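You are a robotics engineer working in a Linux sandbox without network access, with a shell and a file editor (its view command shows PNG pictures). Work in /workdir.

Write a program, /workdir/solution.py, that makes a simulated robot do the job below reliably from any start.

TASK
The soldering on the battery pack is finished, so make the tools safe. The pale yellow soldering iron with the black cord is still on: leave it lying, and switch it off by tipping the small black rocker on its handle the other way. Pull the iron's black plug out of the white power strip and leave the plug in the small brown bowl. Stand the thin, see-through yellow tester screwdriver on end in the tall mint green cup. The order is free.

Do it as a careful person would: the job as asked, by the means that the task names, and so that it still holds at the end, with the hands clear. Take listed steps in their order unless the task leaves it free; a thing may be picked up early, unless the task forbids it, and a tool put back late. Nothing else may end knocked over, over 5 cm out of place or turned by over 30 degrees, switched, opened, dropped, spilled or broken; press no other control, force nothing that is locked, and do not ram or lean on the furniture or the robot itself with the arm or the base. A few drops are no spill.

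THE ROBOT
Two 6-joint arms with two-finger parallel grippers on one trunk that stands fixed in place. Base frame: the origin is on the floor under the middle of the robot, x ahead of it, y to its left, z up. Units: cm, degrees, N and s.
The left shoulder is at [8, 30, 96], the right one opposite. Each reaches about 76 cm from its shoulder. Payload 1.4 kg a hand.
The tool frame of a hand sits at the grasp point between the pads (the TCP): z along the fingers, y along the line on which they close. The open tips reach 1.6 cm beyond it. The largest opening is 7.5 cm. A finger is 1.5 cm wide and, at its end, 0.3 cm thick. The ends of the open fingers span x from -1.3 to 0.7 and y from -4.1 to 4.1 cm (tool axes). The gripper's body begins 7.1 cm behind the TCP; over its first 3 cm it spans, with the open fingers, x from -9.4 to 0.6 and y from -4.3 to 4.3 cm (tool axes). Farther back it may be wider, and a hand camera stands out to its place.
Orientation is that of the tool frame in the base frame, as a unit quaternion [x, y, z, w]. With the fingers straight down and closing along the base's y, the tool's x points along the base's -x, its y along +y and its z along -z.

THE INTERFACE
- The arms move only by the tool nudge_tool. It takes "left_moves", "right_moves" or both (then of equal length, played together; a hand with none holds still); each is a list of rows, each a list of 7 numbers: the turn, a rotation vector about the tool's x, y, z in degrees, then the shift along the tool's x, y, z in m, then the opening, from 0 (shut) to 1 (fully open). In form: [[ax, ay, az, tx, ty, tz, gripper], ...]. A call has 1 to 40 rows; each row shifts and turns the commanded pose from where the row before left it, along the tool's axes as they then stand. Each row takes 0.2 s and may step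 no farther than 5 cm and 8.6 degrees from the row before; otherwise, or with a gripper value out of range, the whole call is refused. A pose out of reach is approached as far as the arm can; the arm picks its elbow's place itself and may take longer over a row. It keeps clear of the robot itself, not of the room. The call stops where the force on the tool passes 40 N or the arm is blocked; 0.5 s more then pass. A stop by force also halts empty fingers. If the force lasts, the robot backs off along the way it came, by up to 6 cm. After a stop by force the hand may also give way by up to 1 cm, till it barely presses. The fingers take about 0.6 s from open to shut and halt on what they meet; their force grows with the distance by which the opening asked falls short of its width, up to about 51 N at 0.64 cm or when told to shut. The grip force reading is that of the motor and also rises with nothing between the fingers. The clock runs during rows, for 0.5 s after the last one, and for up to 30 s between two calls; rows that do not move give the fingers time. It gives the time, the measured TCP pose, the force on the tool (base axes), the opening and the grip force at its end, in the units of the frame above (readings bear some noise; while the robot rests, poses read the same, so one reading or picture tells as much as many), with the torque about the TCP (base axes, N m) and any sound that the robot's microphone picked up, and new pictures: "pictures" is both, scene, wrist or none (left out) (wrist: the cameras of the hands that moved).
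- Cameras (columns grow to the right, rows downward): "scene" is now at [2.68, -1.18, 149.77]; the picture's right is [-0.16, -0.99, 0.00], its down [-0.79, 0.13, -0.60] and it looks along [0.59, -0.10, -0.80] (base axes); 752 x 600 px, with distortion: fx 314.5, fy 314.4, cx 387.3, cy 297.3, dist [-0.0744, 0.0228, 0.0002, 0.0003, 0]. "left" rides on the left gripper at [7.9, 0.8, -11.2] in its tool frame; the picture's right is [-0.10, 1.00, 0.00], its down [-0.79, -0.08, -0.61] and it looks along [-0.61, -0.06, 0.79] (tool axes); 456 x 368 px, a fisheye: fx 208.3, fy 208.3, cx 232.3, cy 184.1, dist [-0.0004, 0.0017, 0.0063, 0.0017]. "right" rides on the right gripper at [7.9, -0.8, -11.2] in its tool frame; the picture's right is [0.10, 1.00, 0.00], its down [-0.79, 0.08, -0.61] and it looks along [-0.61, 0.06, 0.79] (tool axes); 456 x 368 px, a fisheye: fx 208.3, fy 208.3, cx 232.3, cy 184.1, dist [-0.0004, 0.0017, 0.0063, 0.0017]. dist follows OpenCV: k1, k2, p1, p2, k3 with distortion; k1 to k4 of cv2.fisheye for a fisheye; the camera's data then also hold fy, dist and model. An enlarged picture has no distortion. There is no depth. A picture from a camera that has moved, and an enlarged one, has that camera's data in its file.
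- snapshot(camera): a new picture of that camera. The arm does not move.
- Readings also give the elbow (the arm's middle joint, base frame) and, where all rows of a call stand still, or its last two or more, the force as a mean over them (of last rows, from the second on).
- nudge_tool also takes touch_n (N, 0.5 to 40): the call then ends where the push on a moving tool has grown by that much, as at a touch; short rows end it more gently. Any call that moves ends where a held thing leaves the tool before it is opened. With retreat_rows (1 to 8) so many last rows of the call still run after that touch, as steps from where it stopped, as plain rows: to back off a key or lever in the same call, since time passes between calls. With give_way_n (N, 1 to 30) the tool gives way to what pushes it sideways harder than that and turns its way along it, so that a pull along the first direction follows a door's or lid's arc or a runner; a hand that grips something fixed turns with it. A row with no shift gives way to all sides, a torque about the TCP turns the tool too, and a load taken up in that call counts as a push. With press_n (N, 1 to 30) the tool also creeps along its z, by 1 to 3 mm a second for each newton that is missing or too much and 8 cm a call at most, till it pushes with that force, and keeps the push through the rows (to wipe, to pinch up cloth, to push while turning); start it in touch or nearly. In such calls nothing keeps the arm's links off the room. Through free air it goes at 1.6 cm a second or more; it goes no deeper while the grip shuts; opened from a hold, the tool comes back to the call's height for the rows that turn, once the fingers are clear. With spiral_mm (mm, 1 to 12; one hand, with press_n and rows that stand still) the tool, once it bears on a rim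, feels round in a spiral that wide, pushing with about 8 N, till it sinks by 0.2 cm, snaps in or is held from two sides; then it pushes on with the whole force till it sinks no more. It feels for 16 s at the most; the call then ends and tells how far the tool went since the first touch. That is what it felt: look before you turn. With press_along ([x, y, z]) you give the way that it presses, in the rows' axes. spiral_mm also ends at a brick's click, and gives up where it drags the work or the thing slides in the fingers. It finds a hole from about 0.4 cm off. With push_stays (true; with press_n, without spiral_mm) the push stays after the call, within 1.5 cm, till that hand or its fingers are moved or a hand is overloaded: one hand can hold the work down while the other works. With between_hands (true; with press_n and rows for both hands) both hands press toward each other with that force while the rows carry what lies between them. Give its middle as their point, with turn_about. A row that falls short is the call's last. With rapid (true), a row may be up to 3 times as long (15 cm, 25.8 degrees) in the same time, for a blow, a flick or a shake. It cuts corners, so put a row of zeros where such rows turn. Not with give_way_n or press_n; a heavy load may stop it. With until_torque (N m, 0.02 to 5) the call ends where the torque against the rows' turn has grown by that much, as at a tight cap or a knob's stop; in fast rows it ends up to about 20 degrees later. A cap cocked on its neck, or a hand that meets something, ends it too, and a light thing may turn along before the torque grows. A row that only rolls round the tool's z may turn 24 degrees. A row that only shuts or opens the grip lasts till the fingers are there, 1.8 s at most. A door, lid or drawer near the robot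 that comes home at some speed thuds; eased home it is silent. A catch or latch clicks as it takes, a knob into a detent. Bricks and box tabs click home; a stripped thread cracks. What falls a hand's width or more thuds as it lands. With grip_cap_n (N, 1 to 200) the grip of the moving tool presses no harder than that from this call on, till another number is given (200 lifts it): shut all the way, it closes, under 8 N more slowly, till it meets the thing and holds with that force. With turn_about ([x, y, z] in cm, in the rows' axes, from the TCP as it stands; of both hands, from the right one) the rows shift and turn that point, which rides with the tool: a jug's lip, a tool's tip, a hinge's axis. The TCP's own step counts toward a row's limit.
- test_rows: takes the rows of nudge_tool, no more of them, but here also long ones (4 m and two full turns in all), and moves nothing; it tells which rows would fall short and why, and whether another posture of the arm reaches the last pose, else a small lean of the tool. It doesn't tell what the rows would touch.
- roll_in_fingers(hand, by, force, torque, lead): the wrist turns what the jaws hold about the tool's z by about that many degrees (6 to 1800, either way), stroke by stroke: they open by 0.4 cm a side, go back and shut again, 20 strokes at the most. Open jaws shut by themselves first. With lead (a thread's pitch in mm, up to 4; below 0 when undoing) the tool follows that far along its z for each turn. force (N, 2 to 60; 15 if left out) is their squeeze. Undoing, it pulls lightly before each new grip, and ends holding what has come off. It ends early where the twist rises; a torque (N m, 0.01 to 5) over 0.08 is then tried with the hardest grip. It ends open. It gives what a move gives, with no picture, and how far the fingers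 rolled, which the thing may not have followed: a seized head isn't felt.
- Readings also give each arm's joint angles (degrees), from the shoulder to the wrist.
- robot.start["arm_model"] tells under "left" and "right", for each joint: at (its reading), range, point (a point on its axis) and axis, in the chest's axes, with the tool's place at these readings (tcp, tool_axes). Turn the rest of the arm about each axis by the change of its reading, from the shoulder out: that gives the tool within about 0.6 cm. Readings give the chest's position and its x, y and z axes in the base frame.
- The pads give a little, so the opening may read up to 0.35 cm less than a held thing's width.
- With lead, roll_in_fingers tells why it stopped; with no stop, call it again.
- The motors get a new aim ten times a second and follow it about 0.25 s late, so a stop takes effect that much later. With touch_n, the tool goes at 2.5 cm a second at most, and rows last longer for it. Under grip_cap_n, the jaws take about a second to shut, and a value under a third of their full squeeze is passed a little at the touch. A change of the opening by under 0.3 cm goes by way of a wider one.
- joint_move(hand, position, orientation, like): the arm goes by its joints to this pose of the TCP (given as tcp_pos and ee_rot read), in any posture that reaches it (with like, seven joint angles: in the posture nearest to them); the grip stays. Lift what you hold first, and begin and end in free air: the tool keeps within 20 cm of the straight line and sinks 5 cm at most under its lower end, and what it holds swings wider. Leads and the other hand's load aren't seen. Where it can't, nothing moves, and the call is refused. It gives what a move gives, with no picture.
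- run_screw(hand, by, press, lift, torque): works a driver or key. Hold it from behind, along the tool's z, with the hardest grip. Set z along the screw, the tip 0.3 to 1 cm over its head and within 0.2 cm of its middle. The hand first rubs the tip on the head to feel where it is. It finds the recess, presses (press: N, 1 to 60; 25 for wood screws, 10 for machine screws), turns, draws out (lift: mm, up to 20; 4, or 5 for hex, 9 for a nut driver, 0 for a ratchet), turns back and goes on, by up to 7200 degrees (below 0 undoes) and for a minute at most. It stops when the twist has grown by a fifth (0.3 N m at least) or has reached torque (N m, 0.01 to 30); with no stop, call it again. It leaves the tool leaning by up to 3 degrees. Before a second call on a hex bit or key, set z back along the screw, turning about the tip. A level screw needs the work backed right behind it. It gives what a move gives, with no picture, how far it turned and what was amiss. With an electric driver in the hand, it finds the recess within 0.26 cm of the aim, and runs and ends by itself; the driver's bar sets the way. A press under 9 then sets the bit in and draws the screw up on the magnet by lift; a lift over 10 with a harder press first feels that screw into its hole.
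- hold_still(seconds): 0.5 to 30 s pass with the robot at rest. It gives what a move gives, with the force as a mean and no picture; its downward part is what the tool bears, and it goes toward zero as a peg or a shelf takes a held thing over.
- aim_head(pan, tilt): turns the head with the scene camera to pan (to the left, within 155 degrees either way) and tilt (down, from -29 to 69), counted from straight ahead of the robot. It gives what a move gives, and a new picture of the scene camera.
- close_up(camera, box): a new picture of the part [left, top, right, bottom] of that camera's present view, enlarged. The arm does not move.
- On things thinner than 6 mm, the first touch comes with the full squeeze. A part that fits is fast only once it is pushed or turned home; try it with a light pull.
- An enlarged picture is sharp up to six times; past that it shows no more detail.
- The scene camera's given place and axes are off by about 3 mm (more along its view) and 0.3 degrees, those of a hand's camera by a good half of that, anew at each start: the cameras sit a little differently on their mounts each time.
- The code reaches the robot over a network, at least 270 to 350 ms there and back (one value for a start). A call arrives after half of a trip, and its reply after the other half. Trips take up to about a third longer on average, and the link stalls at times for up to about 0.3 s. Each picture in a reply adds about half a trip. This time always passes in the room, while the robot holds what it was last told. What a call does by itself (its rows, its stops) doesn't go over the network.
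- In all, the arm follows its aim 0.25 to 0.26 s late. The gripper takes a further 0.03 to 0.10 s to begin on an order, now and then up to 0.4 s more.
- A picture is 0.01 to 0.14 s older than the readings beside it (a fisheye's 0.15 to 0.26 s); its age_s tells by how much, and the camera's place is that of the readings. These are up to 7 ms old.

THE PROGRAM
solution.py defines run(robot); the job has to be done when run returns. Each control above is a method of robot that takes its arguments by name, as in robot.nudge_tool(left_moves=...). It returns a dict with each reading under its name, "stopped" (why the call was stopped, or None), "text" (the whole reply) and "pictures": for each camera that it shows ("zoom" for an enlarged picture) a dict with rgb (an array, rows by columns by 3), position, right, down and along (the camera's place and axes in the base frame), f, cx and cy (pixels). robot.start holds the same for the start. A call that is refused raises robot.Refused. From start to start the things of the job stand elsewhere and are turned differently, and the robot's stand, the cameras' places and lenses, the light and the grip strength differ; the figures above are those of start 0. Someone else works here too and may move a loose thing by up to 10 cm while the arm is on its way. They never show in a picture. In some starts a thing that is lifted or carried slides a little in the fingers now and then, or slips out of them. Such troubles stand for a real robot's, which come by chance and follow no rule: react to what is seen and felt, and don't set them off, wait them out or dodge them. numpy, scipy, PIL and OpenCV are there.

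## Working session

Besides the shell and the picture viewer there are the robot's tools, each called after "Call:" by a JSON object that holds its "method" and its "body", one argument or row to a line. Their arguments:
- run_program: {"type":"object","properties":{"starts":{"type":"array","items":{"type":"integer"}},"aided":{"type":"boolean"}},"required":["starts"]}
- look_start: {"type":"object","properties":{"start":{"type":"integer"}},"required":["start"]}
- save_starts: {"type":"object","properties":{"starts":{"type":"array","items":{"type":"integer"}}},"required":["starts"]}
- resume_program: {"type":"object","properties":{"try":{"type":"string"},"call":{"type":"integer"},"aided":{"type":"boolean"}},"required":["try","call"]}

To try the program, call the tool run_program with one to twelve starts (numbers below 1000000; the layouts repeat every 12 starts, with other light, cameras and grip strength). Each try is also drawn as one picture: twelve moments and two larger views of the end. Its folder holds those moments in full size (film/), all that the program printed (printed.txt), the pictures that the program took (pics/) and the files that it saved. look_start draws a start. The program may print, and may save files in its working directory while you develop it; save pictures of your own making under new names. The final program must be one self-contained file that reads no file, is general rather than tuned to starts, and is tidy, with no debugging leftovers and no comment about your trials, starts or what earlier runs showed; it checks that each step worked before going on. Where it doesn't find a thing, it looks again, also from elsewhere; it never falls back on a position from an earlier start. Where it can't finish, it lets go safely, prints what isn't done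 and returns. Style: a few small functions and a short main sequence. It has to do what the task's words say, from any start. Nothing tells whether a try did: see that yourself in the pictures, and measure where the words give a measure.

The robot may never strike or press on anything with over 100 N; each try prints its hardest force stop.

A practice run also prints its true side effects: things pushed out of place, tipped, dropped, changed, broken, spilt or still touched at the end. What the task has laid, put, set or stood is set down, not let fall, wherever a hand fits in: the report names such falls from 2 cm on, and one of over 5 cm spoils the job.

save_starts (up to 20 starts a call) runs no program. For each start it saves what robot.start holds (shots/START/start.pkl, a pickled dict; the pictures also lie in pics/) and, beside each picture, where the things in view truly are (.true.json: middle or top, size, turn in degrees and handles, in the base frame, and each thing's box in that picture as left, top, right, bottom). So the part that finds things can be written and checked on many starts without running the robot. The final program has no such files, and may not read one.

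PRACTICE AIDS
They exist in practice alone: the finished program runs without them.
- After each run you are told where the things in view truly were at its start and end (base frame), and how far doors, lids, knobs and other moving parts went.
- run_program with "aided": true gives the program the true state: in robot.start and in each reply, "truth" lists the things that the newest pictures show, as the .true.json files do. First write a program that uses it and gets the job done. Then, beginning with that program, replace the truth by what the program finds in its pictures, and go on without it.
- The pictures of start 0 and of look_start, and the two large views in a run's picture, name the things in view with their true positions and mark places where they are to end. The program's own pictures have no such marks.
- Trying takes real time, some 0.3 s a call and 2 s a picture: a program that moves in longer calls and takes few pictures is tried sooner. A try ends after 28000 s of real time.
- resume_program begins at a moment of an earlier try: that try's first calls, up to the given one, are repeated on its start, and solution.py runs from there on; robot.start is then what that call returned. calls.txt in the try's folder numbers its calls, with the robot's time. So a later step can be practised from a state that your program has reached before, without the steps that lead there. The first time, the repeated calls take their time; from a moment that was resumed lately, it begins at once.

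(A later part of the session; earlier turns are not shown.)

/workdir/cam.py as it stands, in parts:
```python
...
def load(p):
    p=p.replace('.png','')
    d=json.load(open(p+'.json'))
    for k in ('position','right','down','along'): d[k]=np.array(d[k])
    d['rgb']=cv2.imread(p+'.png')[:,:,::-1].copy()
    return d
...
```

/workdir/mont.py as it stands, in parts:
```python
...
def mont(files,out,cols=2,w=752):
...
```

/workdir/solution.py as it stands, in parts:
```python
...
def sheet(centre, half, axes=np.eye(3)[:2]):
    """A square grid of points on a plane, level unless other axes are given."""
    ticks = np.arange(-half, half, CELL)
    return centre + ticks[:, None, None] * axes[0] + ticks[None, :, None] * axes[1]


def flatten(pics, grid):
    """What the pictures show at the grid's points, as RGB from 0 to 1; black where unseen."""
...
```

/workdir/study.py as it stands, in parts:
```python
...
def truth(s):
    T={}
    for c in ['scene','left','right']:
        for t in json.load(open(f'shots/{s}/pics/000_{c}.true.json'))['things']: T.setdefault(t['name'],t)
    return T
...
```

View /workdir/pics/a.png

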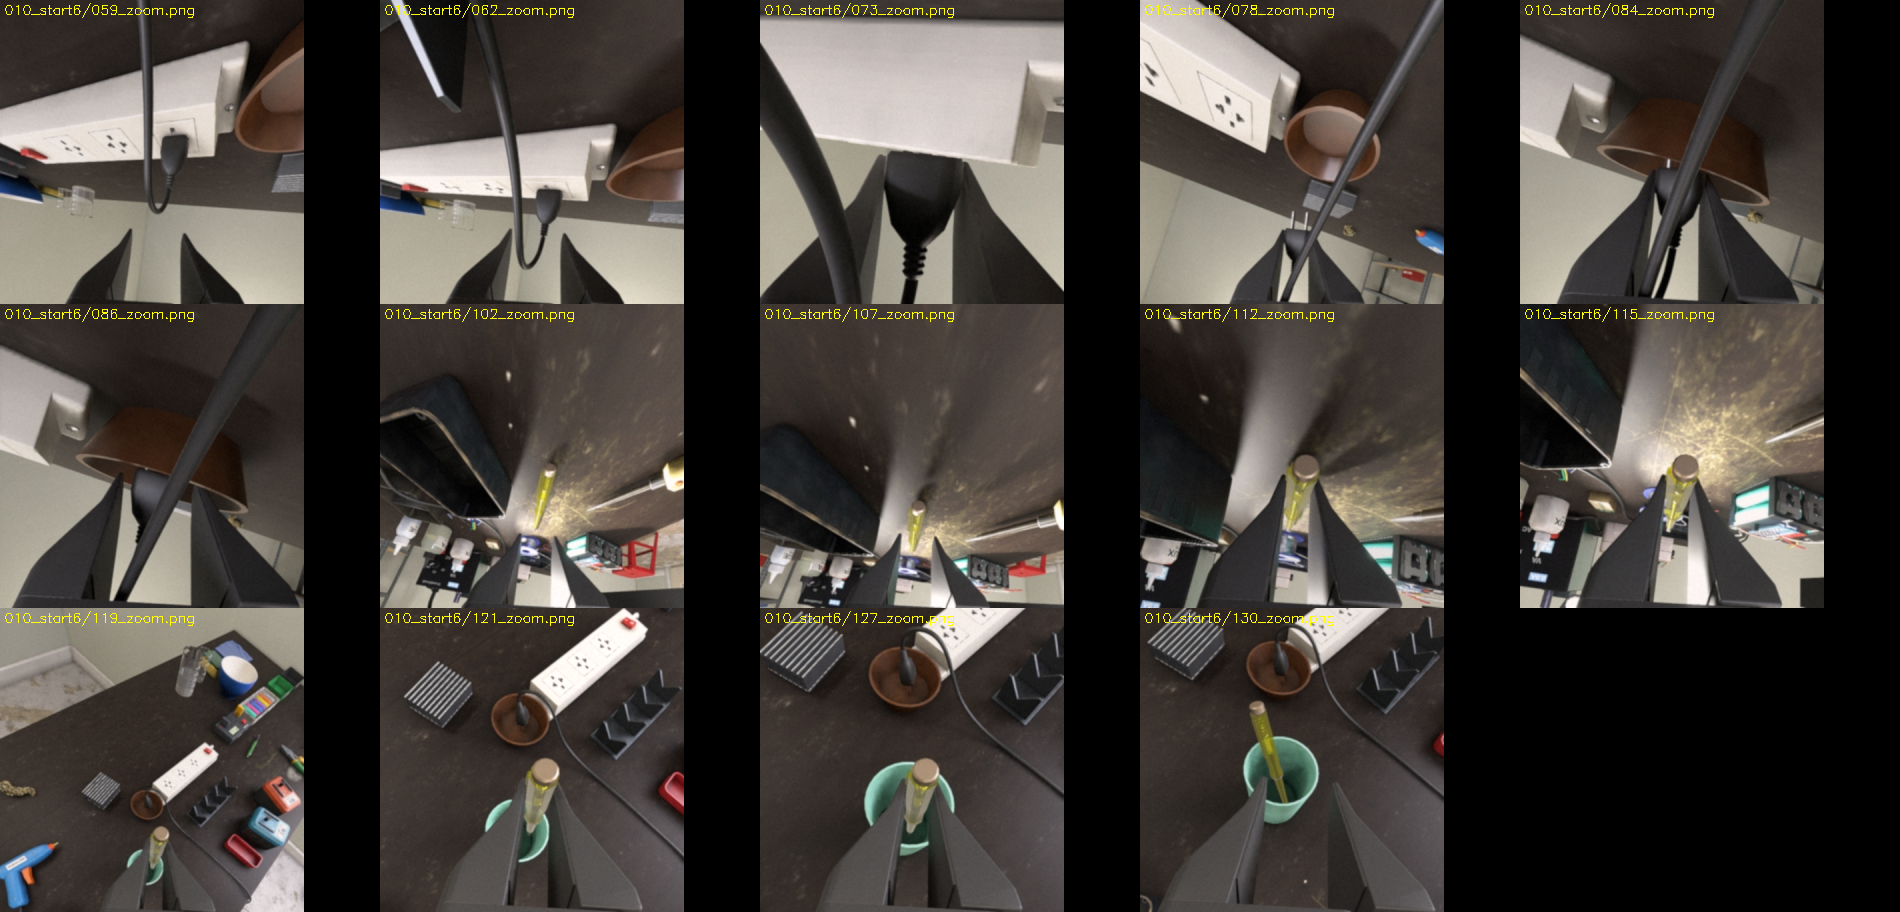

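```bash
cd /workdir; cat > data.py <<'E'
import glob,json,re,numpy as np,cam
def surveys(D):
    """lists of 4 close-ups following each scene picture"""
    out=[]
    for f in sorted(glob.glob(D+'/pics/*_scene.png'))[1:]:
        n=int(f.split('/')[-1][:3])
        try: out.append((n,[cam.load(D+f'/pics/{n+i:03d}_zoom') for i in (1,2,3,4)]))
        except Exception: pass
    return out
def hands(D):
    return [(int(f.split('/')[-1][:3]),cam.load(f)) for f in sorted(glob.glob(D+'/pics/*_zoom.png')) if json.load(open(f[:-4]+'.json'))['position'][2]<140]
E
cat > t.py <<'E'
import solution as S, data, numpy as np, cv2, mont, study
ims=[]
for D,s,ks in (('runs/010_start6',6,(0,9)),('runs/010_start1',1,(0,1)),('runs/009_start0',0,(0,1))):
    sv=data.surveys(D)
    for k in ks:
        c=np.array(study.truth(s)['iron switch']['centre'])+[1,2,0]
        g=S.sheet(np.r_[c[:2],S.ROCKER],6)
        im=S.flatten(sv[k][1],g)
        ims.append((im[::-1,::-1,::-1]*255).astype(np.uint8))
mont.mont(ims,'pics/a.png',3,640)
E
python3 t.py;  cut -c1-170 runs/010_start1/log.txt | grep -v '^vessel\|strip?\|tester?\|^swing' | head -90
```

```text
  mv 4.4 r 18 [ 16.65 -58.9  102.4 ] F [ 0.   3.2 -0.7] w 7.51 
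  mv 7.9 l 13 [ 27.94  51.88 102.63] F [ 0.8 -0.9  0.3] w 7.51 
==== STEP switch_off 0
iron? [36.55 10.01 77.45] [-0.21 -0.98  0.  ] 10.73 5.2 0.1
iron? [42.29 10.39 77.45] [0.09 1.   0.  ] 16.62 3.16 0.42
iron? [31.1  -4.7  77.45] [ 0.47  0.88 -0.  ] 10.23 2.61 0.87
FOUND iron Thing(pos=array([30.49, -6.67, 77.45]), axis=array([-0.47, -0.88,  0.  ]))
lamp 0.0
  mv 17.0 r 5 [ 16.63 -59.15 102.35] F [-0.5  2.7 -2. ] w 0.0 
best right [30.23 -7.15 79.2 ] 152.02 0.0 [  50.77   25.1   106.2    48.7     0.   -101.26] 2.0 0.0
  mv 26.0 r 53 [ 37.75 -14.2  103.13] F [-2.4 -2.4 -3.4] w 0.0 
  mv 29.4 r 53 [ 32.29  -4.72 103.44] F [-0.5 -1.9 -1.8] w 0.0 
  mv 32.2 r 9 [30.23 -7.   86.53] F [-0.8 -1.8  1.8] w 0.0 
  grain 5 237 252
look right True [ 0.06 -0.87 -0.21] [ 0.36  1.91 -2.56]
iron? [31.86 -5.08 77.45] [ 0.47  0.88 -0.  ] 10.02 2.55 0.76
RECHECK Thing(pos=array([30.73, -6.65, 77.45]), axis=array([-0.47, -0.88,  0.  ]))
  mv 35.5 r 6 [30.25 -7.25 81.53] F [ 0.  -2.5  2.5] w 0.0 
  grain 5 221 235
look right True [ 0.17 -1.05 -0.25] [ 0.49  1.96 -2.78]
iron? [31.95 -5.15 77.45] [ 0.46  0.89 -0.  ] 9.84 2.58 0.89
RECHECK Thing(pos=array([30.58, -7.  , 77.45]), axis=array([-0.46, -0.89,  0.  ]))
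best right [30.33 -7.49 79.2 ] 152.43 0.0 [  52.51   24.82  106.38   47.96    1.83 -102.71] 2.0 0.0
  mv 38.2 r 3 [30.44 -7.43 80.65] F [ 0.  -0.9  3.1] w 0.0 
  mv 39.5 r 2 [30.2  -7.7  79.82] F [ 0.4 -1.1  0.1] w 0.0 
  mv 40.8 r 2 [30.31 -7.53 79.72] F [-2.4 -3.2  0.8] w 0.0 
  mv 42.3 r 3 [30.35 -7.38 79.47] F [ 0.  -0.2  2.6] w 0.0 
  mv 43.8 r 3 [30.28 -7.48 79.12] F [ 0.6 -0.3  3. ] w 0.0  heard: click
  mv 47.5 r 11 [30.14 -7.81 87.45] F [ 2.9  2.5 -1.9] w 0.0 
  mv 50.3 r 8 [ 31.76  -4.96 103.08] F [-2.8 -3.  -3.8] w 0.0 
  mv 59.2 r 54 [ 24.81 -56.05 102.17] F [ 1.2 -0.7  2. ] w 0.0 
  mv 62.9 r 54 [ 16.79 -60.25 102.13] F [-0.3  1.4 -0.7] w 0.0 
==== STEP switch_off 1
iron? [42.15 10.42 77.45] [0.07 1.   0.  ] 16.58 3.96 0.5
iron? [31.08 -4.72 77.45] [ 0.47  0.88 -0.  ] 10.16 2.62 0.87
FOUND iron Thing(pos=array([30.47, -6.7 , 77.45]), axis=array([-0.47, -0.88,  0.  ]))
lamp 0.15
==== STEP unplug 0
FOUND bowl [ 58.18 -30.11  75.  ]
in bowl 0.0
FOUND plug Thing(pos=array([ 65.14, -41.19,  79.7 ]), axis=array([ 0., -1.,  0.]))
  mv 72.5 r 5 [ 16.74 -60.3  102.15] F [0.3 0.6 0.2] w 5.03 
best right [ 64.91 -41.19  80.03] 0.0 34.0 [-11.09  60.26  45.14  39.36  -7.65 -11.6 ] 2.0 0.17
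  mv 77.2 r 18 [ 36.73 -37.97 101.91] F [ 1.8 -0.9  0.6] w 5.03 
  mv 81.2 r 15 [ 64.63 -41.5   88.54] F [-9.5  1.5 -0.2] w 5.03 
  grain 5 282 322
look right True [ 0.1  -0.8  -0.17] [ 3.01  0.5  -1.14]
best right [ 64.91 -41.19  80.03] 0.0 34.0 [-10.33  61.51  42.45  41.66  -4.01 -11.15] 2.0 0.17
  mv 84.3 r 5 [ 65.16 -41.16  85.31] F [ 6.1 -2.4  1.7] w 5.03 
  grain 5 195 225
look right True [ 0.11 -0.78 -0.21] [ 3.09  0.43 -1.08]
best right [ 64.91 -41.19  80.03] 0.0 34.0 [-10.31  61.51  42.34  41.83  -3.89 -11.14] 2.0 0.17
  mv 87.2 r 4 [ 65.1  -41.05  82.72] F [-5.3  0.4  1.5] w 5.03 
  mv 88.9 r 3 [ 64.85 -41.17  80.92] F [ 6.9 -0.9  0.5] w 5.03 
  mv 90.2 r 2 [ 64.83 -41.16  79.87] F [-7.4  1.3  0.6] w 5.03 
  mv 92.3 r 5 [ 64.94 -41.16  80.03] F [-4.5  1.2  2.6] w 2.18 
  mv 97.7 r 20 [ 64.47 -41.13  87.04] F [ 3.5 -0.9 -2.2] w 2.18  heard: pop
best right [ 58.34 -30.51  78.33] 14.94 5.76 [   5.56   57.69   50.63   65.86    2.06 -107.53] 2.0 -0.83
  mv 106.7 r 41 [ 58.38 -30.63  86.93] F [ 0.9 -0.4  0.9] w 2.18 
  mv 107.8 r 41 [ 58.38 -30.63  86.91] F [0.4 0.3 1.3] w 2.18 
  grain 5 170 220
look right True [ 0.13 -1.   -0.11] [ 2.32  0.91 -2.59]
RECHECK [ 58.29 -30.2   75.  ]
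  mv 111.6 r 7 [ 58.29 -30.56  81.96] F [-4.4  0.   2.3] w 2.18 
  mv 113.2 r 4 [ 58.4  -30.5   79.41] F [-3.   0.3  0.9] w 2.18 
  mv 114.8 r 3 [ 58.49 -30.5   78.39] F [-0.6 -1.   0.7] w 2.18 
  mv 117.5 r 5 [ 58.44 -30.49  78.22] F [ 1.2 -1.   1.5] w 3.59 
  mv 121.4 r 12 [ 58.15 -30.58  86.91] F [-2.5  0.9 -1.7] w 3.59 
  mv 124.5 r 11 [ 43.35 -31.73 103.51] F [6.8 0.8 3.7] w 3.59 
  mv 133.6 r 44 [ 17.38 -60.01 102.17] F [-2.3  6.1 -3.8] w 3.59 
  mv 135.2 r 44 [ 16.85 -60.2  102.17] F [0. 0. 0.] w 3.59 
==== STEP unplug 1
FOUND bowl [ 58.21 -30.11  75.  ]
in bowl 7.05
==== STEP stow_tester 0
FOUND cup [ 47.16 -10.88  75.  ]
in cup 0.0
FOUND tester Thing(pos=array([41.55,  9.3 , 75.65]), axis=array([-0.16,  0.99,  0.  ]))
grasps [(1.45, 'right', 1.0, 180.0, 0.0, 10.0, 0.0), (1.42, 'right', 1.0, 180.0, 5.0, 10.0, 0.0), (1.4, 'left', 1.0, 180.0, -5.0, 0.0, 0.0), (1.4, 'left', 1.0, 180.0, 0.0
  mv 146.9 r 5 [ 16.83 -60.22 102.17] F [ 0.2  0.4 -1. ] w 3.18 
  mv 153.9 r 30 [ 31.2   -3.89 103.43] F [-0.7 -1.3 -1.8] w 3.18 
  mv 157.3 r 12 [42.22  4.85 84.05] F [-6.4 -5.7 -0.8] w 3.18 
  grain 5 268 336
look right True [ 0.55 -0.58 -0.09] [ 0.54  1.61 -2.68]
RECHECK Thing(pos=array([41.62,  8.99, 75.65]), axis=array([-0.17,  0.99, -0.  ]))
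  mv 160.6 r 6 [42.21  4.85 79.21] F [ 2.6  2.5 -0.8] w 3.18 
  grain 5 217 286
look right True [ 0.41 -0.52 -0.15] [ 0.47  1.68 -2.44]
  mv 163.2 r 3 [42.19  4.91 78.45] F [-1.9 -1.1  0.9] w 3.18 
  mv 164.6 r 3 [42.57  5.06 77.91] F [-1.1 -0.1  1.5] w 3.18 
```

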